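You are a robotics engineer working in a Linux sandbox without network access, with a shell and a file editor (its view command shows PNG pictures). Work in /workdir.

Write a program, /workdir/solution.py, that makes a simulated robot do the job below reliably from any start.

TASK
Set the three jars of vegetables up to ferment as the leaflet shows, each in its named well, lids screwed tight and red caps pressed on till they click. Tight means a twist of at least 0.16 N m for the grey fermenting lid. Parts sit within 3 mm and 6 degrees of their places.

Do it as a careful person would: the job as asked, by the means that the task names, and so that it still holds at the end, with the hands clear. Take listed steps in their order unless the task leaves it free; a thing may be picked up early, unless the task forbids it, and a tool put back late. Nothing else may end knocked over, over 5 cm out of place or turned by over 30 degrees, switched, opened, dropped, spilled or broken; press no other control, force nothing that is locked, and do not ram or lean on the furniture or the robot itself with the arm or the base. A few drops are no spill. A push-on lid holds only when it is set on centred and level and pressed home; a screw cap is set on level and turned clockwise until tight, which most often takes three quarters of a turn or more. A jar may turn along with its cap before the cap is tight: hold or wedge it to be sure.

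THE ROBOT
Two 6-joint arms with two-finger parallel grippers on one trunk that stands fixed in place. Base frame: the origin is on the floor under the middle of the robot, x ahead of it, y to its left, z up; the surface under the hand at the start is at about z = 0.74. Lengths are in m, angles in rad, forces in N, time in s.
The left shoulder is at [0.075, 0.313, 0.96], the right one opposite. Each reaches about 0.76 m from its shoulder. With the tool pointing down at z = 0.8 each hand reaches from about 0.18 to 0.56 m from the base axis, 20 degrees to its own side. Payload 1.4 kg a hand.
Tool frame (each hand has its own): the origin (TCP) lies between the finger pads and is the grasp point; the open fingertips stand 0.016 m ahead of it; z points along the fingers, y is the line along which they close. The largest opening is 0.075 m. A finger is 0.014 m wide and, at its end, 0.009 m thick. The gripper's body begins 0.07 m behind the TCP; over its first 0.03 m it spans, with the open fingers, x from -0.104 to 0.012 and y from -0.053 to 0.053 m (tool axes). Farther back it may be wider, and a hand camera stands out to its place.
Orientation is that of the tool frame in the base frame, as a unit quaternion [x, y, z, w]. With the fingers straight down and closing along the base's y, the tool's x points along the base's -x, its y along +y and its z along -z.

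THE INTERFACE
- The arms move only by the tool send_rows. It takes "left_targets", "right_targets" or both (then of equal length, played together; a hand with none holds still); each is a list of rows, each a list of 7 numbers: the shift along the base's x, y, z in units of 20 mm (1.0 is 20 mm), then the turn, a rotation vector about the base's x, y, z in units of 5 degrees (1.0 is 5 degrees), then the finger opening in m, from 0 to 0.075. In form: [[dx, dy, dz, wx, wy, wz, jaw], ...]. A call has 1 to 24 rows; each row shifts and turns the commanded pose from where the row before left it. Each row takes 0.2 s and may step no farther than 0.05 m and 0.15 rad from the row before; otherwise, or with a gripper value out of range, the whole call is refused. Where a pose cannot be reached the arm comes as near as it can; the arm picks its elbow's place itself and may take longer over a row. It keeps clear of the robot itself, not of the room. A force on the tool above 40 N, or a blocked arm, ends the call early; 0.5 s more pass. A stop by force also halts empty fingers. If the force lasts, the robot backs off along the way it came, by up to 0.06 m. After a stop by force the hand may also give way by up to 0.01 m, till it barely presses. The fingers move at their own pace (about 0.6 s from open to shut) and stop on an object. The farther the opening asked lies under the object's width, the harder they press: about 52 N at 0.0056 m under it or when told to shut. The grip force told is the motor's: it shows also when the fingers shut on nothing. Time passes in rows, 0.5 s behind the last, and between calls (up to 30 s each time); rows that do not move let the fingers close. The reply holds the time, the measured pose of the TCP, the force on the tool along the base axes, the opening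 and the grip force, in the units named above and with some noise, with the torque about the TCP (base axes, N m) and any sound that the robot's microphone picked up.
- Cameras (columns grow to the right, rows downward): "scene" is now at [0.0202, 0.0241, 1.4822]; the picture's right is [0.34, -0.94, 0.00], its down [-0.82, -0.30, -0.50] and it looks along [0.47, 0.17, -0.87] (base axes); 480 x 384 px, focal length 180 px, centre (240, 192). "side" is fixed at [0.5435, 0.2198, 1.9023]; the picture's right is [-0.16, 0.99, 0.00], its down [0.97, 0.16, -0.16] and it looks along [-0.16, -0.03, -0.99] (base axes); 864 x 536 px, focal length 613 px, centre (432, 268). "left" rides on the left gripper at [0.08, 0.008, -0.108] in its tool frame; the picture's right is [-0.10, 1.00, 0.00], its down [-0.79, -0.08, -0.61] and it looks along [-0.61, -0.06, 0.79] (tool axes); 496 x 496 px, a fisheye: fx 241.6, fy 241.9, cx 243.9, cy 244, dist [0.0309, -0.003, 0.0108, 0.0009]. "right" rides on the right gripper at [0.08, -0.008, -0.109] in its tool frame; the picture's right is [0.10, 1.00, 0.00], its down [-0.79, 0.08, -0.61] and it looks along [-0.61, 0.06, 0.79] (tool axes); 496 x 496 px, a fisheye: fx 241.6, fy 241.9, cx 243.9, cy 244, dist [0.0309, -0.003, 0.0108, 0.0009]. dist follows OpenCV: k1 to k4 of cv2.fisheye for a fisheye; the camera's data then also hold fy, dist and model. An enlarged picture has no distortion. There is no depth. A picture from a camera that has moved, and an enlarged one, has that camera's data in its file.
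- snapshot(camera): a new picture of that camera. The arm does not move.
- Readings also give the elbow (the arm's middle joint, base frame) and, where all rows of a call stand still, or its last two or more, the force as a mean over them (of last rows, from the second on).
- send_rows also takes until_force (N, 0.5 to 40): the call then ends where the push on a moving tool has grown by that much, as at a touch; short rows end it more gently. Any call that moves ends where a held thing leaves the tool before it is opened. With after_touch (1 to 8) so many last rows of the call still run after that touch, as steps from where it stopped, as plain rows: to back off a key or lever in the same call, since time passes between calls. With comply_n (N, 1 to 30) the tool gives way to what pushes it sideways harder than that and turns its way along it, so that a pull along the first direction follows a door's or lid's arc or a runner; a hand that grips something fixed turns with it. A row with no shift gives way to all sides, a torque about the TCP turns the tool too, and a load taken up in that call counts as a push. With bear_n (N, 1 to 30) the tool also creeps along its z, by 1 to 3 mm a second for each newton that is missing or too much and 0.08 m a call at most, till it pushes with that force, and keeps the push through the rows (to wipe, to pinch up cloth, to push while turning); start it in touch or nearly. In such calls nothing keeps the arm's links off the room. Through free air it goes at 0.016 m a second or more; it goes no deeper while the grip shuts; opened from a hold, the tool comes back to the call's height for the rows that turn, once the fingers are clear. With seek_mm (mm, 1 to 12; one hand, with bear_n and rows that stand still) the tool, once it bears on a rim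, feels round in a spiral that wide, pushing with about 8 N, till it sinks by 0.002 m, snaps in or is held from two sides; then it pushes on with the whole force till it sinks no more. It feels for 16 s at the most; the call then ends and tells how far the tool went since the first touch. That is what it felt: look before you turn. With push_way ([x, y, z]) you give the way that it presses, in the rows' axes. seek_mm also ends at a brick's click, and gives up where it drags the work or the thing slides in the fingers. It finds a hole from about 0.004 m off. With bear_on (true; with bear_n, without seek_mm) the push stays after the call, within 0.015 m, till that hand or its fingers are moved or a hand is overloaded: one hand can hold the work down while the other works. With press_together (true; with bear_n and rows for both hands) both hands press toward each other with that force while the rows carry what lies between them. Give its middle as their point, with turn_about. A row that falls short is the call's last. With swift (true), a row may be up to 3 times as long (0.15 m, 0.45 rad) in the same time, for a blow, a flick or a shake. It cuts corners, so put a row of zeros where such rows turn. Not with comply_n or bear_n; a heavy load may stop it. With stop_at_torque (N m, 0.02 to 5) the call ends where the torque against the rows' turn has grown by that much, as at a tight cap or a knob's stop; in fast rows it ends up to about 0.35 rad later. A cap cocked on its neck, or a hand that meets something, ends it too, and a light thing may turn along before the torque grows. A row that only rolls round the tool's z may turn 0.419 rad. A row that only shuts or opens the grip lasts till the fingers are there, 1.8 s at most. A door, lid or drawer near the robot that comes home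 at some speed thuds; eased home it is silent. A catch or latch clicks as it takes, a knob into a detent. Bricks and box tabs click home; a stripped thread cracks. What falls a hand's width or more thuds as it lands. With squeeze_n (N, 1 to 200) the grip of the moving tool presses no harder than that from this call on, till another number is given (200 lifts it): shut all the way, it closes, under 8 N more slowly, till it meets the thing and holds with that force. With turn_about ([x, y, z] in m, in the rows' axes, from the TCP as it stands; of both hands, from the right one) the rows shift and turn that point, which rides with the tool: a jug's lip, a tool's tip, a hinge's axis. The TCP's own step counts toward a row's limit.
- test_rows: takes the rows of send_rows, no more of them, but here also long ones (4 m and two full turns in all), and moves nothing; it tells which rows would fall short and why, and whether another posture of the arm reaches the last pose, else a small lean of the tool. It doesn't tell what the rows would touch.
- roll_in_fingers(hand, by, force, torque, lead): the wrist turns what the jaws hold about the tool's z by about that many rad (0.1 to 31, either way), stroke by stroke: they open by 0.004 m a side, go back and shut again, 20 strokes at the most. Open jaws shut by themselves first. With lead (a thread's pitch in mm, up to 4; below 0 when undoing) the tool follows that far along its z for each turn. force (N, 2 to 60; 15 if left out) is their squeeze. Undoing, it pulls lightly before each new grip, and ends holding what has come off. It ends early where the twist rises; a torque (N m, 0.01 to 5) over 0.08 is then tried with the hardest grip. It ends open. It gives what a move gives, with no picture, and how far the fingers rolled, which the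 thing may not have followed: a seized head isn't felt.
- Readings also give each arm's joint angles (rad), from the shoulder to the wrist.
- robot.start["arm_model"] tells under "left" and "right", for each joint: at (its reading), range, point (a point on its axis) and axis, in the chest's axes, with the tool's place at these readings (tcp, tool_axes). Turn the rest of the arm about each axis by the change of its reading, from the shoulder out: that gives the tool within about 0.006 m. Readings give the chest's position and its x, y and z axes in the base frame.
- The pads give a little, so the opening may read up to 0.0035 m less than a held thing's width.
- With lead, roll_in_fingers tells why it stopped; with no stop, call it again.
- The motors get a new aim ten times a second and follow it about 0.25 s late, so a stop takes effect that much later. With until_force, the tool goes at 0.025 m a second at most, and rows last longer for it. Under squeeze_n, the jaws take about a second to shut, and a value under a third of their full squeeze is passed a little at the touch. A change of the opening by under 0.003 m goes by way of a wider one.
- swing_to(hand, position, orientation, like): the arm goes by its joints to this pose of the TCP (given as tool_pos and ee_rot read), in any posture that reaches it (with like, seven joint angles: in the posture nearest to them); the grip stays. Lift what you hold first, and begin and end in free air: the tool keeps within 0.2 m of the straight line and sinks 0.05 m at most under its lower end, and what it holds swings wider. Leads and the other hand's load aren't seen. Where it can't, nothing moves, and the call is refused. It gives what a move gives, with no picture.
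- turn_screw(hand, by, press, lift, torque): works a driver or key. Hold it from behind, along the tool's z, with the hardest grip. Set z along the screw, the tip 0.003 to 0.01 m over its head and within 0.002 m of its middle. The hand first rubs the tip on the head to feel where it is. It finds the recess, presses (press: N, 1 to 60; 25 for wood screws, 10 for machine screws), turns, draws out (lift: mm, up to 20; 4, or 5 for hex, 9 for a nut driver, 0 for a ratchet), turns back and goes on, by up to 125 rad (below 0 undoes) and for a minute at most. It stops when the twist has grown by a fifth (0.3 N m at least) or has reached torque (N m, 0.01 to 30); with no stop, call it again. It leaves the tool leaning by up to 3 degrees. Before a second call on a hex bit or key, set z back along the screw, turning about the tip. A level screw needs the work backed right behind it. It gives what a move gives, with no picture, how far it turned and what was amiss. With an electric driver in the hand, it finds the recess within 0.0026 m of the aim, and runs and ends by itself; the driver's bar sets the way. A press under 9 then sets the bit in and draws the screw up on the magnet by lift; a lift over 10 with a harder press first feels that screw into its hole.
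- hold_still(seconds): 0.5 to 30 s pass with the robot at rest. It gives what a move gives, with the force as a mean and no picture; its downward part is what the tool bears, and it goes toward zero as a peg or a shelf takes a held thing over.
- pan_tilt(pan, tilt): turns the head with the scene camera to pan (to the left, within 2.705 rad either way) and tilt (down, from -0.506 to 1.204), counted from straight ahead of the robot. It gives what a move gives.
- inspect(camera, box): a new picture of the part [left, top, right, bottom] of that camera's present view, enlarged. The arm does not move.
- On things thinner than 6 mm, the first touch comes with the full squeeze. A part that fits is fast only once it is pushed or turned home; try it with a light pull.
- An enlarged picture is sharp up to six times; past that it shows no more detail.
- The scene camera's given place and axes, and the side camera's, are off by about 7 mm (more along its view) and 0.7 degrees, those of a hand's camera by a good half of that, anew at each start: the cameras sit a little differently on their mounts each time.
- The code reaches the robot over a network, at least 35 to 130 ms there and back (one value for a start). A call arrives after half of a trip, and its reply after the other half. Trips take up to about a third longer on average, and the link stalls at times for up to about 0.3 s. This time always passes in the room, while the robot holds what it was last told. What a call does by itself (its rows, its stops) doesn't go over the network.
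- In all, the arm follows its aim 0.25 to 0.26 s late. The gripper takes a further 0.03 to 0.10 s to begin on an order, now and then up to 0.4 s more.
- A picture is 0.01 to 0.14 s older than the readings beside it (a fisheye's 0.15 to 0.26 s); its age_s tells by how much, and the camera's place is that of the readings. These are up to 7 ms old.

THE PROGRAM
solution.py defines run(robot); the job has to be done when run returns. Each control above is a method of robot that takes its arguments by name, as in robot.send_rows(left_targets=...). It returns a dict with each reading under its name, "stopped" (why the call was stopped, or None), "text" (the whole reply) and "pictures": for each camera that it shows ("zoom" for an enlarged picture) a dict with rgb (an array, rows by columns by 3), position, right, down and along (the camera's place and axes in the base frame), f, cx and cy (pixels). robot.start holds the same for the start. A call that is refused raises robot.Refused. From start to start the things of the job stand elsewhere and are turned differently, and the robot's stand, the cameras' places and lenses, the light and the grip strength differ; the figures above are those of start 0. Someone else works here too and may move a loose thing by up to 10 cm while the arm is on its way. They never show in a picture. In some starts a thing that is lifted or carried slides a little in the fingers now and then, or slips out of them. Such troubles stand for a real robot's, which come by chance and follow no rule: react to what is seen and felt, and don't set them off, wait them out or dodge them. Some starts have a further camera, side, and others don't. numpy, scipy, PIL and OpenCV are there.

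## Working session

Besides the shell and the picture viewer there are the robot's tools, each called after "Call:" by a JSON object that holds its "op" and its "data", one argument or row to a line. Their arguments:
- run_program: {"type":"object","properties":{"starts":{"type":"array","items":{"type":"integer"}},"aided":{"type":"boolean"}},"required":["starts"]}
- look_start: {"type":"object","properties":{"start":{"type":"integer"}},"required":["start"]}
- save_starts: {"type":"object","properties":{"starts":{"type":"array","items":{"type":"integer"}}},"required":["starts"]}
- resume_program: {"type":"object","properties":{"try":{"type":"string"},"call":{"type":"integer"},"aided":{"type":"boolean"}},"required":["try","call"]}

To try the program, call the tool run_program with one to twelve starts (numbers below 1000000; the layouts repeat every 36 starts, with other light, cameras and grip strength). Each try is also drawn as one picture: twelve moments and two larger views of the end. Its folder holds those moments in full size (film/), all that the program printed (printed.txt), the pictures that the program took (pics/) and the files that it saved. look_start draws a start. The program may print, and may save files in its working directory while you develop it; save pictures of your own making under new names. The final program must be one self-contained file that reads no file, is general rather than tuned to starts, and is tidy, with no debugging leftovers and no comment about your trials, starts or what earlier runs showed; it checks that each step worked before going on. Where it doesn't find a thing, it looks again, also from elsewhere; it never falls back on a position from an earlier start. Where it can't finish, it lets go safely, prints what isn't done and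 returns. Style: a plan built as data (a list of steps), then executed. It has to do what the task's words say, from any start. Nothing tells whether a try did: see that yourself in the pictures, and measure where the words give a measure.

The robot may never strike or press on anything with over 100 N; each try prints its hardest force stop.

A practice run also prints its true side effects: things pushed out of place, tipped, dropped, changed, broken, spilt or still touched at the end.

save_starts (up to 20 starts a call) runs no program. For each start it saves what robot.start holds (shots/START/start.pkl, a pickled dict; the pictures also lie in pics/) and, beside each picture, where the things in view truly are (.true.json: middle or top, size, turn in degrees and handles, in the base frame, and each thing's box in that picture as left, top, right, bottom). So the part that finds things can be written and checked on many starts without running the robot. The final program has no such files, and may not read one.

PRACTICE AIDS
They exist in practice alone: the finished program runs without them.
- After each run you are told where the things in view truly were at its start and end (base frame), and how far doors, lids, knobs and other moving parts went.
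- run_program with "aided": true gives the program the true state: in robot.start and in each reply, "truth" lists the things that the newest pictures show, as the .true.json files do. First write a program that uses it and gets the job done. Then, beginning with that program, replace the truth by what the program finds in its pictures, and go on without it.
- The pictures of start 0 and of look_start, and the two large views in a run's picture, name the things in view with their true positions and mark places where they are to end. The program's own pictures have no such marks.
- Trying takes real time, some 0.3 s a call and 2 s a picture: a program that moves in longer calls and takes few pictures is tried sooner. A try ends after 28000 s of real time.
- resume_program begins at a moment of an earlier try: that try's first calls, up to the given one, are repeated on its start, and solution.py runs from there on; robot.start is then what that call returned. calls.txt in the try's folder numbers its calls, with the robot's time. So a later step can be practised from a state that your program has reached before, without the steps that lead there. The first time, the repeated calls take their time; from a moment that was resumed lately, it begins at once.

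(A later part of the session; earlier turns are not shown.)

```bash
cd /workdir/dev && cat src/40_sight.py
```

```text
# ---------------------------------------------------------------------------- seeing

def blueness(tones):
    return tones[..., 1] - tones[..., 0]


class Look:
    """A picture, the way to locate its camera, and the colour that the table has in it."""

    def __init__(self, view, locate, table_tone):
        self.view, self.locate, self.table_tone, self.colours = view, locate, table_tone, {}

    def local(self, points):
        return carry(inverse(self.locate()[0]), points)

    def likeness(self, colour, points):
        """How much the picture has this colour at these points of the room, from 0 to 1."""
        if colour not in self.colours:
            vivid = norm(COLOURS[colour][:2])
            leeway = [0.07 + 0.17 * vivid, 0.07 + 0.17 * vivid, 0.24 + 0.3 * min(vivid, 0.6)]
            apart = (self.view.tone - self.table_tone - COLOURS[colour]) / leeway
            self.colours[colour] = np.exp(-0.5 * (apart ** 2).sum(-1)).astype(np.float32)
        return sample(self.colours[colour], self.view.project(self.local(points)))


@dataclass
class Fit:
    twist: np.ndarray
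    information: np.ndarray
    pull: np.ndarray
    share: float
    points: np.ndarray
    likeness: float = 0.0

    @property
    def evidence(self):
        """How many more of the outline's points fit than miss."""
        return len(self.points) * (2 * self.share - 1)


class Sight:
    """Finds the things with the head's and the hands' cameras and keeps track of them."""

    FURNITURE = ("leaflet", "stand", "rack")
    PARTS = ("jar", "cap", "float", "weight", "lid", "airlock")

    def __init__(self, robot, belief, arms):
        self.robot, self.belief, self.arms = robot, belief, arms
        self.head = belief.add(spreads(7, 14, 0.7, 0.7))
        self.lens = {name: View(robot.start["pictures"][name]) for name in ("scene", *arms)}
        self.tones, self.table, self.aimed, self.mirages = {}, None, set(), []
        self.things = [Thing(belief, kind) for kind in self.FURNITURE]
        self.things += [Thing(belief, kind, name) for kind in ("well", "jar") for name in VEGETABLES]
        self.things += [Thing(belief, kind) for kind in self.PARTS[1:] for _ in VEGETABLES]

    def all(self, kind):
        return [thing for thing in self.things if thing.kind == kind]

    def one(self, kind, colour=None):
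        return next(thing for thing in self.all(kind) if colour in (None, thing.colour))

    def placed(self):
        """The things whose place is known, with their poses."""
        return [(thing, thing.frame) for thing in self.things if thing.is_known()]

    def lose(self, thing):
        """Forgets where a thing is, and with it all that sat on it."""
        for other in self.things:
            if other.parent is thing:
                self.lose(other)
        thing.last_seen, thing.known, thing.parent, thing.home = thing.middle, False, None, False

    def inside_table(self, points):
        """How far points lie inside the table's edges."""
        sides = unit(np.roll(self.table, -1, 0) - self.table)
        offsets = points[..., None, :2] - self.table
        return (sides[:, 0] * offsets[..., 1] - sides[:, 1] * offsets[..., 0]).min(-1)

    def table_points(self, step, margin=0.0):
        low, high = self.table.min(0), self.table.max(0)
        points = grid(np.arange(low[0], high[0], step), np.arange(low[1], high[1], step), [TABLE_Z])
        return points[self.inside_table(points) > margin]

    def cells(self, across, along, overlap=0.06):
        """The corners of the table's parts, when it is divided so; they overlap by that share."""
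        sides = sorted((self.table[1] - self.table[0], self.table[3] - self.table[0]), key=norm)
        sides = np.array(sides) / [[across], [along]]
        cells = grid(range(across), range(along))[:, None] + grid(*[[-overlap, 1 + overlap]] * 2)
        return np.insert(self.table[0] + cells @ sides, 2, TABLE_Z, axis=-1)

    def onto_furniture(self, points):
        """Points of the table, lifted onto the stand or the rack where they lie under one."""
        for thing, frame in self.placed():
            if thing.kind in ("stand", "rack"):
                under = shape_distance(thing.shape, carry(inverse(frame), points + 0.008 * UP)) < 0
                points = points + under[:, None] * thing.shape.height * UP
        return points

    # ---- taking pictures

    def take(self, camera, box=None):
        if box is None:
            view = View(self.robot.snapshot(camera=camera)["pictures"][camera])
            self.lens[camera] = view
        else:
            view = View(self.robot.inspect(camera=camera, box=[float(edge) for edge in box])["pictures"]["zoom"])
        if camera == "scene":
            look = Look(view, lambda: self.belief.join(fixed(view.told), self.head), None)
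        else:
            arm = self.arms[camera]
            arm.follow(view.told @ inverse(arm.camera_in_tool))
            look = Look(view, arm.locate_camera, None)
        if self.table is None:
            self.table = self.find_table(look)
        points = look.local(self.table_points(0.012))
        tones = sample(view.tone, view.project(points))[view.shows(points)]
        least = blueness(self.tones[camera]) - 0.15 if camera in self.tones else -1.0
        tones = tones[(tones[:, 2] > 3.9) & (blueness(tones) > least)]
        if len(tones) > 40:
            self.tones[camera] = np.median(tones[blueness(tones) > np.percentile(blueness(tones), 80) - 0.06], 0)
        look.table_tone = self.tones.get(camera, self.tones.get("scene"))
        if look.table_tone is None:
            raise Trouble("the table is not in view")
        return look

    def box_round(self, camera, points, least):
        """A box of the camera's shape round these points of its frame, at least that many pixels high."""
        lens = self.lens[camera]
        pixels = lens.project(points)
        shape = lens.size / lens.size[1]
        half = shape * min(max((np.ptp(pixels, axis=0) / shape).max(), least), 0.75 * lens.size[1]) / 2
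        middle = np.clip((pixels.min(0) + pixels.max(0)) / 2, half, lens.size - half)
        return np.r_[middle - half, middle + half]

    @staticmethod
    def find_table(look):
        """Corners of the table, the bluest patch of its size, counter-clockwise."""
        blue = cv2.GaussianBlur(blueness(look.view.tone), (0, 0), 0.7)
        xs, ys = span(0.7, 0.01), span(1.3, 0.01)
        cells, size = grid(xs, ys, [0.0]), (TABLE_SIZE / 0.01).round().astype(int)
        level, best = None, (-np.inf, None)
        for frame in pose([0.55, 0.2, TABLE_Z]) @ spin(span(25 * DEG, 1 * DEG)):
            points = look.local(carry(frame, cells))
            shown, values = look.view.shows(points), sample(blue, look.view.project(points))
            level = np.percentile(values[shown], 92) - 0.15 if level is None else level
            votes = (((values - level) / 0.08).clip(-1, 1) * shown).reshape(len(xs), len(ys))
            score = cv2.boxFilter(votes, -1, size[::-1].tolist(), borderType=cv2.BORDER_CONSTANT)
            best = max(best, (score.max(), frame @ pose(cells[score.argmax()])), key=lambda choice: choice[0])
        if best[0] < 0:
            raise Trouble("the table is not in view")
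        return carry(best[1], np.c_[[(-1, -1), (1, -1), (1, 1), (-1, 1)] * TABLE_SIZE / 2, np.zeros(4)])[:, :2]

    # ---- measuring things that are roughly known

    def unhidden(self, look, points, others):
        """Which of these points of the room the picture shows, given the other things."""
        camera = look.locate()[0]
        shown = look.view.shows(carry(inverse(camera), points))
        middle, eye = points.mean(0), camera[:3, 3]
        reach, way = norm(points - middle, axis=1).max() + 0.11, unit(eye - middle)
        for other, frame in others:
            if other.shape.prism or norm(np.cross(frame[:3, 3] - middle, way)) < reach:
                local = carry(inverse(frame), np.r_[points, [eye]])
                shown &= ~hidden_by(other.shape, local[:-1], local[-1])
        return shown

    @staticmethod
    def is_veiled(look, thing, others):
        """Whether a thing is seen through the wall of a clear one, other than its own base."""
        ray = np.linspace(thing.middle, look.locate()[0][:3, 3], 60)
        return any(shape_distance(other.shape, carry(inverse(frame), ray)).min() < 0.003 for other, frame in others
                   if other.kind in ("jar", "airlock") and other is not thing.parent and not thing.shape.prism)

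    def visible_outline(self, look, shape, frame, others):
        """The rows of a shape's outline that show with it at this pose, and their share of all."""
        eye = (inverse(frame) @ look.locate()[0])[:3, 3]
        rows = outline(shape, eye, 2.5 * norm(eye) / look.view.focal[0])
        shown = self.unhidden(look, carry(frame, rows[:, :3]), others)
        return rows[shown], shown.mean()

    def fit(self, look, thing, frame, prior, others):
        """Fits a thing's outline, starting from this pose in the room."""
        camera = look.locate()[0]
        seen = inverse(camera) @ frame
        rows = self.visible_outline(look, thing.shape, frame, others)[0]
        twist = search_outline(look.view, seen, rows, prior) if len(rows) >= 10 else np.zeros(6)
        fit = Fit(*fit_outline(look.view, seen, lambda at: self.visible_outline(look, thing.shape, camera @ at, others)[0],
                               twist, prior, (2.0, 1.3, 1.0)))
        if thing.shape.dye and not (thing.known and thing.parent):
            points = carry(frame @ nudge(fit.twist), np.array(thing.shape.dye) * MM)
            likeness = look.likeness(thing.colour, points)[self.unhidden(look, points, others)]
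            if len(likeness) > 3:
                fit.likeness = likeness.mean()
                fit.share *= min((0.65 if thing.known else 0.4) + 2 * fit.likeness, 1.0)
        return fit

    def absorb(self, look, seen, slopes, fit, doubt=1.0):
        """Takes a fit in, no firmer than the outline's model deserves."""
        points = carry(seen, fit.points)
        middle, size = points.mean(0), norm(points.std(0))
        blur = doubt * np.hypot(0.3 * norm(middle) / look.view.focal[0], 0.12 * MM)
        floor = np.diag([blur ** 2] * 3 + [(1.5 * blur / size) ** 2] * 3)
        floor[:3, :3] += np.outer(middle, middle) * (0.7 * blur / size) ** 2
        about = adjoint(inverse(seen) @ pose(middle))
        damping = np.linalg.inv(np.eye(6) + fit.information @ about @ floor @ about.T)
        self.belief.absorb(slopes, damping @ fit.information, damping @ fit.pull)

    def measure(self, look, thing, placed):
        """Whether a thing is where it is thought to be, or close by; None if the picture cannot tell."""
        others = [entry for entry in placed if entry[0] is not thing]
        frame = thing.frame
        seen, slopes = relative(thing.locate(), look.locate())
        rows, showing = self.visible_outline(look, thing.shape, frame, others)
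        if len(rows) < 16 or (showing < 0.3 and not thing.shape.prism):
            return None
        fit = self.fit(look, thing, frame, self.belief.spread(slopes), others)
        if fit.share < 0.7 and showing > 0.5:
            play = slopes[:, thing.part] * thing.play
            wider = self.fit(look, thing, frame, self.belief.spread(slopes) + play @ play.T, others)
            if wider.share > max(fit.share + 0.15, 0.6):
                self.belief.loosen(thing.part, thing.play)
                fit = wider
        thing.match = fit.share
        if fit.share < 0.45:
            plain = showing > 0.7 and len(rows) > 30 and not self.is_veiled(look, thing, others)
            return False if plain and fit.share * fit.likeness < 0.15 else None
        self.absorb(look, seen, slopes, fit, (1.0 if fit.share > 0.65 else 3.0) * (5 if thing.kind in ("rack", "leaflet") else 1))
        return True

    def register(self, look, placed):
        """Lays the outlines of all things on the picture at once, where the camera's place is too vague."""
        world, middles = [np.zeros((0, 6))], []
        for thing, frame in placed:
            if thing.kind not in ("rack", "leaflet") and not thing.in_hand():
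                rows = self.visible_outline(look, thing.shape, frame, [entry for entry in placed if entry[0] is not thing])[0]
                world.append(np.c_[carry(frame, rows[:, :3]), rows[:, 3:] @ frame[:3, :3].T])
                middles += [(len(rows) * (thing.kind != "stand"), thing)]
        world = np.concatenate(world)
        if len(world) < 60:
            return
        frame, moves = max(middles, key=lambda entry: entry[0])[1].locate()
        moves = np.r_[(adjoint(pose(-frame[:3, 3])) @ moves)[:3], 0 * moves[3:]]
        seen, slopes = relative((np.eye(4), moves), look.locate())
        prior, flow = self.belief.spread(slopes), look.view.flow(seen, world[::10, :3])
        if np.einsum("nij,jk,nik->", flow, prior, flow) / len(flow) < 6 ** 2:
            return
        twist = search_outline(look.view, seen, world, prior)
        fit = Fit(*fit_outline(look.view, seen, lambda at: world[look.view.shows(carry(at, world[:, :3]))],
                               twist, prior, (4.0, 3.0, 2.0, 1.5)))
        if fit.share > 0.3:
            self.absorb(look, seen, slopes, fit, 5.0)

    def observe(self, look, things):
        """Measures these things in one picture; tells of each whether it is there."""
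        self.register(look, self.placed())
        verdicts = {}
        for thing in things:
            if thing.is_known():
                verdicts[thing] = self.measure(look, thing, self.placed())
        return verdicts

    # ---- finding things anew

    def scan(self, look, thing, places, stance):
        """The best of these places for a thing in one stance: a list of (score, pose)."""
        shape, camera = thing.shape, look.locate()[0]
        places = places[look.view.shows(look.local(places + (stance @ [0, 0, shape.height / 2, 1])[:3]))]
        colour = np.ones(len(places))
        if shape.dye:
            dye = carry(stance, np.array(shape.dye) * MM)
            for some in (dye[::len(dye) // 3], dye):
                colour = look.likeness(thing.colour, places[:, None] + some).mean(1) if len(places) else colour
                places, colour = places[colour > 0.2], colour[colour > 0.2]
        if not len(places):
            return []
        best = np.argsort(-colour)[:800 if shape.prism else None]
        places, colour = places[best], colour[best]
        frames = pose(places) @ stance
        eyes = (inverse(frames) @ camera)[:, :3, 3]
        facing, usual = np.arctan2(eyes[:, 1], eyes[:, 0]), np.median(eyes, 0)
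        turned = frames @ spin((facing - np.arctan2(usual[1], usual[0])) * (not shape.prism))
        rows = outline(shape, usual, 2 * MM)
        points, pixels, normals = look.view.trace(inverse(camera) @ turned, rows[::max(len(rows) // 60, 1)])
        shown = look.view.shows(points)
        blur = max((2.4 if shape.prism else 1.6) * MM * look.view.focal[0] / norm(usual), 1.0)
        score = (look.view.support(pixels, normals, blur) * shown).sum(1) / np.maximum(shown.sum(1), 0.8 * shown.shape[1])
        score *= np.minimum(0.3 + 1.4 * colour, 1) * max(blur / 1.6, 1.0)
        found = []
        while score.max() > 0.15 and len(found) < 6:
            found.append((score.max(), frames[score.argmax()]))
            score[norm(places - places[score.argmax()], axis=1) < (0.05 if shape.prism else 0.012)] = 0
        return found

    def discover(self, looks, rests, wanted, trials):
        """Looks for these like things, by trials of (places, stance), and takes the best fits for them."""
        shape, placed, fits = wanted[0].shape, self.placed(), []
        finds = [(score, look, frame) for look, rest in zip(looks, rests) for trial in trials
                 for score, frame in self.scan(rest, wanted[0], *trial)]
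        for score, look, frame in sorted(finds, key=lambda find: -find[0]):
            rivals = sum(norm((fit[2] - frame) @ [0, 0, shape.height / 2, 1]) < 0.03 for fit in fits)
            if len(fits) < 8 * len(wanted) and rivals < 5 and self.is_vacant(shape, frame, placed):
                fit = self.fit_resting(look, wanted[0], frame, placed)
                showing = self.visible_outline(look, shape, frame, placed)[1]
                merit = fit.share * min(showing + 0.35, 1.0) * min(0.6 + 1.2 * score, 1.0) * (0.92 if lean(frame) > 1 else 1.0)
                fits.append((merit, look, frame @ nudge(fit.twist)))
        waiting = list(wanted)
        for merit, look, frame in sorted(fits, key=lambda fit: -fit[0]):
            if waiting and merit > (0.45 if shape.dye else 0.55) and self.is_vacant(shape, frame, self.placed()):
                self.lay(waiting[-1], frame, 25)
                self.adopt(look, waiting.pop())

    @staticmethod
    def table_spread(shape, frame, across, twirl):
        """Spread of something that rests on the table; upright round things have no turn to speak of."""
        return spreads(across, 0.3, 0.2, twirl if shape.prism or lean(frame) > 1 else 0.0)

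    def fit_resting(self, look, thing, frame, others):
        """Fits a thing's outline, taking it to rest on the table close to this pose."""
        about = adjoint(pose(axes=frame[:3, :3].T)) * self.table_spread(thing.shape, frame, 4, 3)
        return self.fit(look, thing, frame, about @ about.T, others)

    def lay(self, thing, frame, across):
        """Takes a thing to rest on the table, to within so many mm."""
        thing.put(None, frame, self.table_spread(thing.shape, frame, across, 5), self.table_spread(thing.shape, frame, 10, 6))

    def adopt(self, look, thing):
        """Ties a thing that was just found to the picture that it was found in."""
        seen, slopes = relative(thing.locate(), look.locate())
        play = slopes[:, thing.part] * thing.play / 8
        others = [entry for entry in self.placed() if entry[0] is not thing]
        self.absorb(look, seen, slopes, self.fit(look, thing, thing.frame, play @ play.T + 1e-8 * np.eye(6), others))

    @staticmethod
    def is_vacant(shape, frame, placed):
        """Whether a shape at this pose would leave the known things their room."""
        core = [(0, 0, shape.height / 2 / MM)] + [point for radius, bottom, top in shape.bodies
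                                                  for point in ring(0.7 * radius, (bottom + top) / 2, 6)]
        core = carry(frame, np.array(core) * MM)
        return all(shape_distance(other.shape, carry(inverse(at), core)).min() > 0 for other, at in placed)

    def missing(self, kind):
        """Groups of like things of a kind whose place is not known."""
        lost = [thing for thing in self.all(kind) if not thing.known]
        return [[thing for thing in lost if thing.colour == colour] for colour in dict.fromkeys(t.colour for t in lost)]

    def unexplained(self, look):
        """A picture with only those lines left that lie on the table and belong to no known thing."""
        free = look.view.silhouette(look.local(np.c_[self.table, np.full(4, TABLE_Z)]))
        for thing, frame in self.placed():
            if thing.kind != "well":
                free &= ~look.view.silhouette(look.local(carry(frame, hull_of(thing.shape))))
        return Look(look.view.only(free), look.locate, look.table_tone)

    def promising(self, looks, thing, places, height):
        """The places over which a picture shows the thing's colour or, for a clear one, edges unaccounted for."""
        points, keep = places + height * UP, np.zeros(len(places), bool)
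        for look in looks:
            local = look.local(points)
            if thing.shape.dye:
                aside = thing.shape.bodies[0][0] * 0.7 * MM * np.array(ring(1, 0, 3))
                likely = look.likeness(thing.colour, points[:, None] + aside).mean(1) > 0.15
            else:
                blur = 7 * MM * look.view.focal[0] / np.median(local[:, 2].clip(0.1))
                likely = sample(cv2.GaussianBlur(norm(look.view.lines, axis=2), (0, 0), blur), look.view.project(local)) > 0.17
            keep |= likely & look.view.shows(local)
        for kind, place in self.mirages:
            keep &= (kind != thing.kind) | (norm(places[:, :2] - place[:2], axis=1) > 0.02)
        return places[keep]

    def search(self, looks, kinds, near=None):
        """Finds what is missing of these kinds in these pictures; near a given point, also what has fallen over."""
        for wanted in [group for kind in kinds for group in self.missing(kind)]:
            thing, shape = wanted[0], wanted[0].shape
            rests = looks if shape.dye else [self.unexplained(look) for look in looks]
            places = self.table_points(0.008 if shape.prism else 0.0035)
            if near is not None:
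                places = places[norm(places[:, :2] - near[:2], axis=1) < 0.2]
            if shape.prism:
                foot = hull_of(shape)[hull_of(shape)[:, 2] == 0]
                trials = [(places[self.inside_table(places[:, None] + carry(stance, foot)).min(1) > -0.03], stance)
                          for stance in spin(span(0.7 if thing.kind == "leaflet" else np.pi / 2, 0.05))]
            else:
                places = self.onto_furniture(places)
                height = shape.dye[0][2] * MM if shape.dye else 0.65 * shape.height
                trials = [(self.promising(rests, thing, places, height), np.eye(4))]
                if near is not None:
                    places = self.promising(rests, thing, places[::2], shape.bodies[-1][0] * MM)
                    trials += [(places, stance) for stance in fallen_stances(thing.kind)]
            self.discover(looks, rests, wanted, trials)

    def name_wells(self, looks):
        """Gives each well of the stand the vegetable whose colour its floor has."""
        stand = self.one("stand")
        seats = pose([[0, step * WELL_PITCH, WELL_FLOOR] for step in (-1, 0, 1)])
        floors = carry(stand.frame @ seats, np.array(ring(8, 0)) * MM)
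        likeness = np.max([[(look.likeness(name, floors) * look.view.shows(look.local(floors))).mean(1)
                            for name in VEGETABLES] for look in looks], 0)
        order = max(itertools.permutations(range(3)), key=lambda order: likeness[range(3), order].sum())
        if np.sort(likeness[range(3), order])[1] < 0.15:
            raise Trouble("the wells' colours are not to be seen")
        for name, index in zip(VEGETABLES, order):
            self.one("well", name).put(stand, seats[index], spreads(0.15, 0.1, 0.1), np.zeros(6))

    def survey(self):
        """Checks all things with the head's camera and looks for the missing; the arms must be aside."""
        camera = self.take("scene").locate()[0]
        stand = self.one("stand")
        before = stand.frame

        def zoom(corners):
            return self.take("scene", self.box_round("scene", carry(inverse(camera), np.r_[corners, corners + 0.08 * UP]), 70))

        whole = zoom(self.cells(1, 1)[0])
        for thing, there in self.observe(whole, [self.one(kind) for kind in self.FURNITURE]).items():
            thing.known = there is not False
        self.search([whole], self.FURNITURE)
        if not stand.known:
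            raise Trouble("the stand is not to be seen")
        if (stand.frame.T @ before)[0, 0] < 0:
            stand.rest = stand.rest @ spin(np.pi)
        looks = [zoom(corners) for corners in self.cells(2, 3)]
        if not self.one("well").known:
            self.name_wells(looks)
        verdicts = [self.observe(look, self.things) for look in looks]
        for thing in self.things:
            said = [verdict.get(thing) for verdict in verdicts]
            if (thing.parent is None or thing.kind == "cap") and not thing.shape.prism and False in said and True not in said:
                self.lose(thing)
        self.search(looks, self.PARTS)

    # ---- the hands' cameras

    def hand_look(self, side, box=None):
        """A picture of a hand's camera in which the gripper itself is left out."""
        arm = self.arms[side]
        if side not in self.aimed:
            self.aim_camera(arm)
        look = self.take(side, box)
        tool = relative(arm.locate(), look.locate())[0]
        for corners in (on_finger(FINGER_HULL, arm.opening, 1), on_finger(FINGER_HULL, arm.opening, -1), np.array(PALM_HULL) * MM):
            look.view.open[look.view.silhouette(carry(tool, corners))] = 0
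        return look

    def aim_camera(self, arm):
        """Learns from the open fingertips how a hand's camera sits on its mount."""
        rows = finger_outline(arm.opening)
        look = self.take(arm.side, self.box_round(arm.side, carry(inverse(arm.camera_in_tool), rows[:, :3]), 200))
        seen, slopes = relative(arm.locate(), look.locate())
        prior = self.belief.spread(slopes)
        twist = search_outline(look.view, seen, rows, prior)
        fit = Fit(*fit_outline(look.view, seen, lambda at: rows, twist, prior, (4.0, 3.0, 2.0, 1.3, 1.0)))
        if fit.share > 0.7:
            self.absorb(look, seen, slopes, fit)
            self.aimed.add(arm.side)

    def glance(self, side):
        """Measures all that a hand's whole picture shows; gives the picture and the verdicts."""
        look = self.hand_look(side)
        eye = look.locate()[0][:3, 3]
        near = [thing for thing, frame in self.placed()
                if thing.kind not in ("rack", "leaflet") and norm(frame[:3, 3] - eye) < 0.5]
        plainness = {"stand": 0, "well": 2, "jar": 2, "airlock": 3}
        return look, self.observe(look, sorted(near, key=lambda thing: (plainness.get(thing.kind, 1), norm(thing.middle - eye))))

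    def comb(self, side, middle):
        """Looks for all that is missing in a hand's enlarged pictures of the table round a point."""
        self.glance(side)
        camera = self.arms[side].locate_camera()[0]
        for corners in sorted(self.cells(4, 10, 0.2), key=lambda corners: norm(corners.mean(0) - middle))[:4]:
            if any(self.missing(kind) for kind in self.PARTS):
                look = self.hand_look(side, self.box_round(side, carry(inverse(camera), corners), 120))
                self.search([look], self.PARTS, corners.mean(0))

    def close_look(self, side, things):
        """An enlarged picture of these things from a hand's camera."""
        camera = self.arms[side].locate_camera()[0]
        points = np.concatenate([carry(thing.frame, outline(thing.shape, (inverse(thing.frame) @ camera)[:3, 3], 0.004)[:, :3])
                                 for thing in things])
        points = (points[:, None] + 0.01 * np.r_[np.eye(3), -np.eye(3)]).reshape(-1, 3)
        return self.hand_look(side, self.box_round(side, carry(inverse(camera), points), 120))

    def peer(self, side, things, context=()):
        """Measures these things in an enlarged picture of a hand's camera."""
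        return self.observe(self.close_look(side, things), [*context, *things])

    def rests_otherwise(self, side, thing):
        """Whether a close picture shows that a slender part stands or lies in another way; if so, that is taken in."""
        look, others = self.close_look(side, [thing]), [entry for entry in self.placed() if entry[0] is not thing]
        places = thing.middle * [1, 1, 0] + grid(span(0.03, 0.003), span(0.03, 0.003), [TABLE_Z])
        finds = [find for stance in [np.eye(4), *fallen_stances(thing.kind)] for find in self.scan(look, thing, places, stance)[:1]]
        frames = [thing.frame] + [frame for _, frame in sorted(finds, key=lambda find: -find[0])[:6]]
        middle = pose(np.mean(thing.shape.bodies[-1][1:]) * MM * UP)
        frames += [frame @ middle @ pose(axes=turn(np.pi * frame[2, :3])) @ inverse(middle) for frame in frames if lean(frame) > 1]
        frames = frames[:1] + [frame for frame in frames[1:] if self.is_vacant(thing.shape, frame, others)]
        fits = [self.fit_resting(look, thing, frame, others) for frame in frames]
        fit, frame = max(zip(fits, frames), key=lambda entry: entry[0].evidence)
        if fit.evidence < max(1.05 * fits[0].evidence, 20) or frame[:3, 2] @ frames[0][:3, 2] > 0.9:
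            return False
        self.lay(thing, frame @ nudge(fit.twist), 5)
        self.adopt(look, thing)
        return True
```

```bash
cd /workdir/dev && cat harness.py ed.py topple.py sm.py; cat src/30_belief.py
```

```text
# ======================= dev harness
import os,sys,time,traceback,pickle
np.set_printoptions(precision=4,suppress=True,linewidth=170)
LOG=sys.stdout;DATA=None;T0=time.time();WRITE_OV=True
def log(*a): LOG.write(' '.join(map(str,a))+'\n')
def f1(v,k=1e3): return '['+' '.join('%.1f'%(x*k) for x in np.ravel(v))+']'
def canvas(v,scale=1,gamma=1): return cv2.resize((255*(v.image[:,:,::-1]/255)**gamma).astype(np.uint8),None,fx=scale,fy=scale,interpolation=cv2.INTER_CUBIC)
def dots(im,px,scale=1,col=(0,255,0),r=.8):
    for x,y in (px+.5)*scale-.5:
        if abs(x)<5000 and abs(y)<5000: cv2.circle(im,(int(x*16),int(y*16)),int(16*r),col,-1,cv2.LINE_AA,4)
    return im
class Counter:
    def __init__(s,robot,n=0): s.robot=robot;s.start=robot.start;s.Refused=robot.Refused;s.n=n;s.truth={};s.last=None
    def __getattr__(s,n):
        if n.startswith('__'): raise AttributeError(n)
        def f(**k):
            r=getattr(s.robot,n)(**k);s.n+=1;s.last=r
            if r.get('truth') and r.get('pictures'): s.truth=r['truth']
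            if DATA:
                d=dict(r);d['pictures']={c:{a:b for a,b in p.items() if a!='rgb'} for c,p in r.get('pictures',{}).items()}
                pickle.dump((s.n,n,k,d),DATA);DATA.flush()
            for line in r.get('text','').split('\n'):
                if any(w in line.lower() for w in('sound','click','thud','crack','heard','stopped','short','reach','left the')): log('   TEXT',s.n,line[:300])
            return r
        return f
OWN={}
class Pick(pickle.Pickler):
    def persistent_id(s,o):
        if isinstance(o,Counter): return 'robot'
        if isinstance(o,type) and o.__module__==Counter.__module__ and o.__name__ in globals(): return 'cls '+o.__name__
    def reducer_override(s,o):
        if isinstance(o,View): return (object.__new__,(View,),{k:v for k,v in o.__dict__.items() if k in('focal','centre','fisheye','told','size')})
        if type(o).__module__==Counter.__module__ and isinstance(o,Exception): return (type(o),(str(o),))
        return NotImplemented
def dump(o,f): Pick(open(f,'wb')).dump(o)
def undump(f,robot):
    u=pickle.Unpickler(open(f,'rb'));u.persistent_load=lambda i:robot if i=='robot' else globals()[i[4:]];return u.load()
def overlay(S,look,scale=1,only=None):
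    im=canvas(look.view,scale,.8);m=cv2.resize(look.view.open,None,fx=scale,fy=scale)<128;im[m]=im[m]*.75;P=S.placed()
    for t,F in P:
        if (only and t not in only) or t.kind in('rack','leaflet') and only: continue
        r=S.visible_outline(look,t.shape,F,[e for e in P if e[0] is not t])[0]
        if len(r): dots(im,look.view.project(look.local(carry(F,r[::2,:3]))),scale,r=.6)
    return im
def wrap(cls,name):
    def deco(f):
        old=getattr(cls,name);setattr(cls,name,lambda s,*a,**k:f(old,s,*a,**k))
    return deco
NOTE=[]
@wrap(Sight,'absorb')
def _(old,s,look,seen,slopes,fit,*a):
    NOTE.append(fit);return old(s,look,seen,slopes,fit,*a)
def true_of(s,t):
    c=[x for x in (s.robot.truth or []) if x['name'].split()[-1]==t.kind and norm(np.array(x['centre'])-t.middle)<.03]
    return min(c,key=lambda x:norm(np.array(x['centre'])-t.middle)) if c else None
@wrap(Sight,'observe')
def _(old,s,look,things):
    out=[];m=s.measure
    def meas(look,t,placed):
        NOTE.clear();v=m(look,t,placed)
        if v is not None:
            e=f'{t.kind[:3]}:'+('MISS' if not v else '%.2f'%NOTE[-1].share)
            if v and (len(things)<5 or norm(NOTE[-1].twist[:3])>.003): e+=f1(t.frame[:3,:3]@NOTE[-1].twist[:3])
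            out.append(e)
        elif len(things)<5: out.append(f'{t.kind[:3]}:none')
        return v
    s.measure=meas
    try: v=old(s,look,things)
    finally: del s.measure
    tr=''
    if len(things)<5:
        for t in things:
            x=t.is_known() and true_of(s,t)
            if x: tr+=f" {t.kind[:3]}{'*' if t.in_hand() else ''}-true{f1(t.middle-x['centre'])} lean {lean(t.frame)/DEG:.1f}/{x['tilt']}"
    log(f'  look {s.robot.n}',' '.join(out),tr)
    if WRITE_OV: cv2.imwrite(f'ov/{s.robot.n:04d}.jpg',overlay(s,look,1,things if len(things)<5 else None))
    return v
@wrap(Sight,'lose')
def _(old,s,t):
    if t.known: log('  LOSE',t.kind,f1(t.middle))
    return old(s,t)
@wrap(Sight,'adopt')
def _(old,s,look,t):
    old(s,look,t);x=true_of(s,t);log('  FOUND',t.kind,f1(t.middle),'lean %.0f'%(lean(t.frame)/DEG),f1(t.frame[:3,2],1),'share %.2f'%NOTE[-1].share,x and f1(t.middle-x['centre']))
@wrap(Sight,'survey')
def _(old,s):
    old(s);log('  SURVEY missing',[t.kind for t in s.things if not t.known])
@wrap(Arm,'drive')
def _(old,s,path,free=True,press=0.):
    try: old(s,path,free,press)
    finally:
        T=chain(s.side,np.array([path[-1],s.joints]))[2];r=s.reply;h=''
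        if s.held and not free:
            x=tru_(s.robot,s.held);h=f' foot {s.held.frame[2,3]*1e3:.1f} true {x}'
            if s.held.kind=='lid': h+=' jar %s'%(tru_(s.robot,s.held,'jar',.08),)
        log(f"  drv {s.robot.n} {s.side[0]} n{len(path)} at{f1(s.frame[:3,3])} miss{f1((T[1]-T[0])[:3,3])} F{f1(r[s.side+'_wrist_force'],1)} Tz {s.felt()[1][2]:.2f} w {s.opening*1e3:.1f}",'' if free else f'p{np.max(press):.0f}',h)
def tru_(robot,thing,kind=None,d=.03):
    c=[x for x in (robot.last or {}).get('truth') or [] if x['name'].split()[-1]==(kind or thing.kind) and norm(np.array(x['centre'])-thing.middle)<d]
    c.sort(key=lambda x:norm(np.array(x['centre'])-thing.middle))
    return c and ' '.join('%.0f'%v for v in (*np.array(c[0]['centre'])*1e3,c[0]['yaw'],c[0]['tilt']))
@wrap(Arm,'grip')
def _(old,s,*a,**k):
    p=s.frame;r=old(s,*a,**k);log(f"  grip {s.robot.n} {a} -> {s.opening*1e3:.1f} f {s.reply[s.side+'_finger_force']} moved{f1((s.frame-p)[:3,3])}");return r
@wrap(Worker,'pick')
def _(old,s,m):
    z=m.grasp[:3,2];log(f'PICK {m.thing.kind} {m.arm.side} at{f1(m.thing.middle)} cost {m.cost:.2f} tilt {np.arccos(-z[2])/DEG:.0f} short {m.part.short} place {m.place is not None and (f1(m.place[:3,3]),f1(m.place[:3,2],1))}');return old(s,m)
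@wrap(Worker,'attempt')
def _(old,s,step):
    if DATA: dump((s,PLAN),f'ck_{s.robot.n:04d}.pkl')
    log(f"STEP {step} {'(recover)' if s.trouble else ''} try {step.tries} call {s.robot.n} cpu {time.process_time():.0f} wall {time.time()-T0:.0f}")
    return old(s,step)
for _n in('fit','recover','look_round','make_room'):
    @wrap(Worker,_n)
    def _(old,s,*a):
        try: return old(s,*a)
        except Exception as e:
            log('TROUBLE',repr(e),'at',[f'{f.name}:{f.lineno}' for f in traceback.extract_tb(e.__traceback__) if f.name not in('_','<lambda>')])
            if not isinstance(e,Trouble): log(traceback.format_exc())
            raise
def report(W):
    S=W.sight
    for v in VEGETABLES:
        o=[]
        for k in PARTS:
            t=W.sitting(k,v)
            if t:
                x,b=true_of(S,t),true_of(S,t.parent);r=inverse(t.parent.frame)@t.frame
                o.append(f"{k} est{f1(r[:3,3]-PARTS[k].seat*UP)}"+(f" true{f1(np.array(x['centre'])-b['centre'])} t{x['tilt']}" if x and b else ''))
        log('END',v,' | '.join(o))
def run(robot):
    global LOG,DATA,PLAN
    LOG=open('log.txt','w',buffering=1);DATA=open('replies.pkl','wb');os.makedirs('ov',exist_ok=True)
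    d=dict(robot.start);pickle.dump(d,open('start.pkl','wb'))
    import builtins;globals()['print']=lambda *a,**k:log('PRINT',*a)
    PLAN,worker=make_plan(),Worker(Counter(robot))
    PLAN=PLAN_FILTER(PLAN)
    try:
        HOOK(worker)
        while step:=worker.next_step(PLAN):
            worker.attempt(step)
            if time.time()-T0>WALL_LIMIT: log('WALL LIMIT');break
        worker.finish()
    except BaseException: log(traceback.format_exc());builtins.print('CRASH')
    dump((worker,PLAN),f'ck_{worker.robot.n:04d}.pkl');report(worker)
    undone=[str(step) for step in PLAN if step.kind and not worker.is_done(step)]
    log('UNDONE',undone,'calls',worker.robot.n,f'cpu {time.process_time():.0f} wall {time.time()-T0:.0f}');builtins.print('undone',len(undone))
PLAN_FILTER=lambda p:p
HOOK=lambda w:None
WALL_LIMIT=6000
import glob
def sub(f,a,b,n=1):
    f=glob.glob('/workdir/dev/src/'+f+'*')[0];s=open(f).read();assert s.count(a)>=1,('missing',f,a);assert n==0 or s.count(a)==n,('count',s.count(a),a);open(f,'w').write(s.replace(a,b))
def cut(f,a,b,new):
    """replace from the start of a up to the start of b"""
    f=glob.glob('/workdir/dev/src/'+f+'*')[0];s=open(f).read();assert s.count(a)==1,('count',s.count(a),a);i=s.index(a);j=s.index(b,i+1) if b else len(s);open(f,'w').write(s[:i]+new+s[j:])
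FALLEN=[]
def topple(self,step,kind):
    S=self.sight
    if any(lean(t.frame)>1 or not t.known for t in S.all(kind)):
        FALLEN.extend(t for t in S.all(kind) if lean(t.frame)>1 or not t.known);return
    rng=np.random.default_rng(int(abs(self.robot.start['left_tool_pos'][0])*1e5)+len(FALLEN))
    ms=[]
    for t in S.all(kind):
        for arm in self.arms.values():
            c,g=self.planner.grasps(arm,t,t.frame);room=min(shape_distance(s,carry(inverse(F),t.middle[None]))[0] for s,F in self.planner.obstacles(t))
            ms.append(Move(c.min()-20*min(room,.09),arm,t,PARTS[kind],g[c.argmin()]))
    m=min(ms,key=lambda m:m.cost);self.pick(m);arm,t=m.arm,m.thing;FALLEN.append(t)
    arm.rise(.012);foot=pose(t.frame[:3,3])
    for _ in range(50):
        a=rng.uniform(0,2*np.pi);r=np.array([np.cos(a),np.sin(a),0])*(18 if kind=='airlock' else 48)*DEG
        T=foot@pose(axes=turn(r))@inverse(foot)@arm.frame
        j=arm.joints_for(T)
        if joint_room(j)>.05 and (kind=='airlock' or abs(unit(r)@arm.frame[:3,1])>.8) and self.planner.gaps(arm,j[None],.05,self.planner.obstacles())[0]>.004: break
    arm.glide(T);arm.held=None;arm.grip(WIDE_OPEN);S.lose(t);arm.rise(.06);step.done=True
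    log('TOPPLED',kind,f1(t.last_seen),'top toward',f1(np.cross(unit(r),UP),1))
    raise Trouble('toppled')
Worker.topple_airlock=lambda s,st:topple(s,st,'airlock')
Worker.topple_float=lambda s,st:topple(s,st,'float')
@wrap(Planner,'best_move')
def _(old,s,things,base):
    if things[0].parent is not base and things[0].kind in('airlock','float'):
        things=[t for t in things if t in FALLEN]
        if not things: raise Trouble('fallen one not seen')
    return old(s,things,base)
def PLAN_FILTER(p):
    f=lambda k:Step('fit',k,'beet')
    return [Step('look_round'),Step('make_room'),f('jar'),f('lid'),Step('topple_airlock'),f('airlock'),Step('topple_float'),f('float')]
Worker.MOST_TRIES=5
import sys,glob,re
for d in sorted(glob.glob(f'/workdir/runs/{sys.argv[1]}_start*'),key=lambda d:int(d.split('start')[1])):
    print('==',d.split('/')[-1]);step=''
    for l in open(d+'/log.txt'):
        l=l.rstrip()
        if l.startswith('STEP'): step=re.sub(r' for the| cpu.*','',l[5:])
        elif l.startswith('TROUBLE'): print('  ',step,'|',l[8:200])
        elif l.startswith('  LOSE') or 'SURVEY' in l and '[]' not in l: print('     ',l.strip())
        elif 'TEXT' in l and 'snap' not in l: print('     ',l.strip()[:160])
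        elif l.startswith('PICK') and 'spot None' not in l and '-r' in sys.argv: print('     relay',l[5:120])
        elif l.startswith('END'):
            o=[]
            for p in l[4:].split(' | '):
                m=re.search(r'(\w+) est\[(\S+) (\S+) (\S+)\](?: true\[(\S+) (\S+) (\S+)\] t(\d+))?',p)
                if m:
                    e=(float(m[2])**2+float(m[3])**2)**.5;t=m[5] and (float(m[5])**2+float(m[6])**2)**.5
                    if e>2.0 or abs(float(m[4]))>1.5 or t and (t>2.3 or int(m[8])>2): o.append(m[0])
            if o: print('   END',l.split()[1],' | '.join(o))
        elif l.startswith(('UNDONE','Traceback','WALL')): print('  ',l[:200])
# ---------------------------------------------------------------------------- what is known

class Belief:
    """One Gaussian over all small unknowns: errors of arms and cameras, places of things."""

    SIZE = 320

    def __init__(self):
        self.mean, self.cov, self.used = np.zeros(self.SIZE), np.zeros((self.SIZE, self.SIZE)), 0

    def add(self, spread):
        part = slice(self.used, self.used + len(spread))
        self.used = part.stop
        self.loosen(part, spread, keep=0.0)
        return part

    def loosen(self, part, spread, keep=1.0):
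        """Keeps a share of what is known of a part, and adds this spread to it."""
        self.mean[part] *= keep
        self.cov[part] *= keep
        self.cov[:, part] *= keep
        self.cov[part, part] += np.diag(np.square(spread))

    def spread(self, slopes):
        return slopes @ self.cov @ slopes.T

    def absorb(self, slopes, information, pull):
        """Takes in a measurement of slopes @ error, given as an information matrix and vector."""
        shared = self.cov @ slopes.T
        gain = shared @ np.linalg.inv(np.eye(len(pull)) + information @ slopes @ shared)
        self.mean += gain @ pull
        self.cov -= gain @ information @ shared.T
        self.cov = (self.cov + self.cov.T) / 2

    def join(self, located, part):
        """Appends a part's small shift and turn to a (pose, slopes) pair."""
        frame, slopes = located[0] @ nudge(self.mean[part]), located[1].copy()
        slopes[:, part] += adjoint(frame)
        return frame, slopes


def fixed(frame):
    return frame, np.zeros((6, Belief.SIZE))


def shifted(located, frame):
    return located[0] @ frame, located[1]


def relative(located, base):
    """Pose of one frame in another, and the slopes of its twist in its own axes."""
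    return inverse(base[0]) @ located[0], adjoint(inverse(located[0])) @ (located[1] - base[1])


def spreads(across, up, tilt, twirl=0.0):
    """Spread of a pose, from mm and degrees."""
    return np.array([across * MM, across * MM, up * MM, tilt * DEG, tilt * DEG, twirl * DEG])


class Thing:
    """Something on the table, on another thing or in a hand."""

    def __init__(self, belief, kind, colour=None):
        self.belief, self.kind, self.colour, self.shape = belief, kind, colour or kind, SHAPES[kind]
        self.part = belief.add(np.zeros(6))
        self.parent, self.pivot, self.rest = None, np.eye(4), np.eye(4)
        self.known, self.home, self.play = False, False, np.zeros(6)
        self.last_seen, self.match = np.zeros(3), 1.0

    def put(self, parent, seat, spread, play, pivot=None):
        """Takes it to be at seat in the parent's frame, to within spread, or play if it is disturbed.

        Both are about pivot, in that frame's axes.
        """
        self.parent, self.known, self.home, self.play = parent, True, False, play
        self.pivot = pose(seat[:3, 3] if pivot is None else pivot)
        self.rest = inverse(self.pivot) @ seat
        self.belief.loosen(self.part, spread, keep=0.0)

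    def locate(self):
        base = self.parent.locate() if self.parent else fixed(np.eye(4))
        return shifted(self.belief.join(shifted(base, self.pivot), self.part), self.rest)

    @property
    def frame(self):
        return self.locate()[0]

    @property
    def middle(self):
        return (self.frame @ [0, 0, self.shape.height / 2, 1])[:3]

    def is_known(self):
        return self.known and (not isinstance(self.parent, Thing) or self.parent.is_known())

    def in_hand(self):
        return isinstance(self.parent, ArmModel)

    def is_loose(self):
        return self.known and self.parent is None and not self.shape.prism


class ArmModel:
    """Where a hand and its camera truly are, given the motors' readings."""

    WANDER = spreads(1.2, 1.2, 0.25, 0.25)
    USUAL_LEVERS = np.array([0.0, 0.42, 0.26, 0.03, 0.0, 0.0])

    def __init__(self, belief, side, start):
        self.belief, self.side = belief, side
        self.offsets = belief.add(np.full(6, 0.045))
        self.flex = belief.add([0.0, 0.04, 0.06, 0.06, 0.06, 0.0])
        self.foot = belief.add(spreads(8, 8, 0.6))
        self.wander = belief.add(self.WANDER)
        self.mount = belief.add(spreads(4, 9, 0.4, 0.4))
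        self.camera_in_tool = inverse(self.read_tool(start)) @ View(start["pictures"][side]).told
        self.joints = solve_joints(side, self.read_tool(start))
        self.opening = start[side + "_grip_width"]

    def read_tool(self, reply):
        axes = Rotation.from_quat(reply[self.side + "_ee_rot"]).as_matrix()
        return pose(reply[self.side + "_tool_pos"], axes)

    def follow(self, told_tool):
        """Takes a new reading; what the model leaves out changes with the way gone."""
        joints = solve_joints(self.side, told_tool)
        keep = np.exp(-norm(joints - self.joints))
        self.belief.loosen(self.wander, self.WANDER * np.sqrt(1 - keep ** 2), keep)
        self.joints = joints

    def levers(self, joints):
        """The lever of the hand's weight about each joint, less the usual one."""
        points, axes, tool = chain(self.side, joints)
        mass = (tool @ [-0.04, 0, -0.1, 1])[..., None, :3]
        return (axes * np.cross(UP, mass - points)).sum(-1) - self.USUAL_LEVERS

    def bent(self, joints):
        return self.belief.mean[self.offsets] + self.belief.mean[self.flex] * self.levers(joints)

    def foot_error(self):
        foot = pose(ARM_FOOT[self.side])
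        return shifted(self.belief.join(fixed(foot), self.foot), inverse(foot))

    def links_at(self, joints):
        """True joint points and tool pose for these readings."""
        foot = self.foot_error()[0]
        points, _, tool = chain(self.side, joints + self.bent(joints))
        return carry(foot, points), foot @ tool @ nudge(self.belief.mean[self.wander])

    def joints_for(self, tool):
        """Readings at which the tool truly has this pose."""
        plain = inverse(self.foot_error()[0]) @ tool @ inverse(nudge(self.belief.mean[self.wander]))
        true = solve_joints(self.side, plain)
        joints = true - self.bent(true - self.bent(true - self.belief.mean[self.offsets]))
        joints[..., 2] = np.where(true[..., 2] < FOREARM_BEND + 0.1, 0.0, joints[..., 2])
        return joints

    def locate(self, joints=None):
        joints = self.joints if joints is None else joints
        foot, slopes = self.foot_error()
        points, axes, tool = chain(self.side, joints + self.bent(joints))
        slopes[:, self.offsets] = adjoint(foot) @ np.c_[np.cross(points, axes), axes].T
        slopes[:, self.flex] = slopes[:, self.offsets] * self.levers(joints)
        return self.belief.join((foot @ tool, slopes), self.wander)

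    def locate_camera(self):
        return self.belief.join(shifted(self.locate(), self.camera_in_tool), self.mount)

    @property
    def frame(self):
        return self.locate()[0]
```

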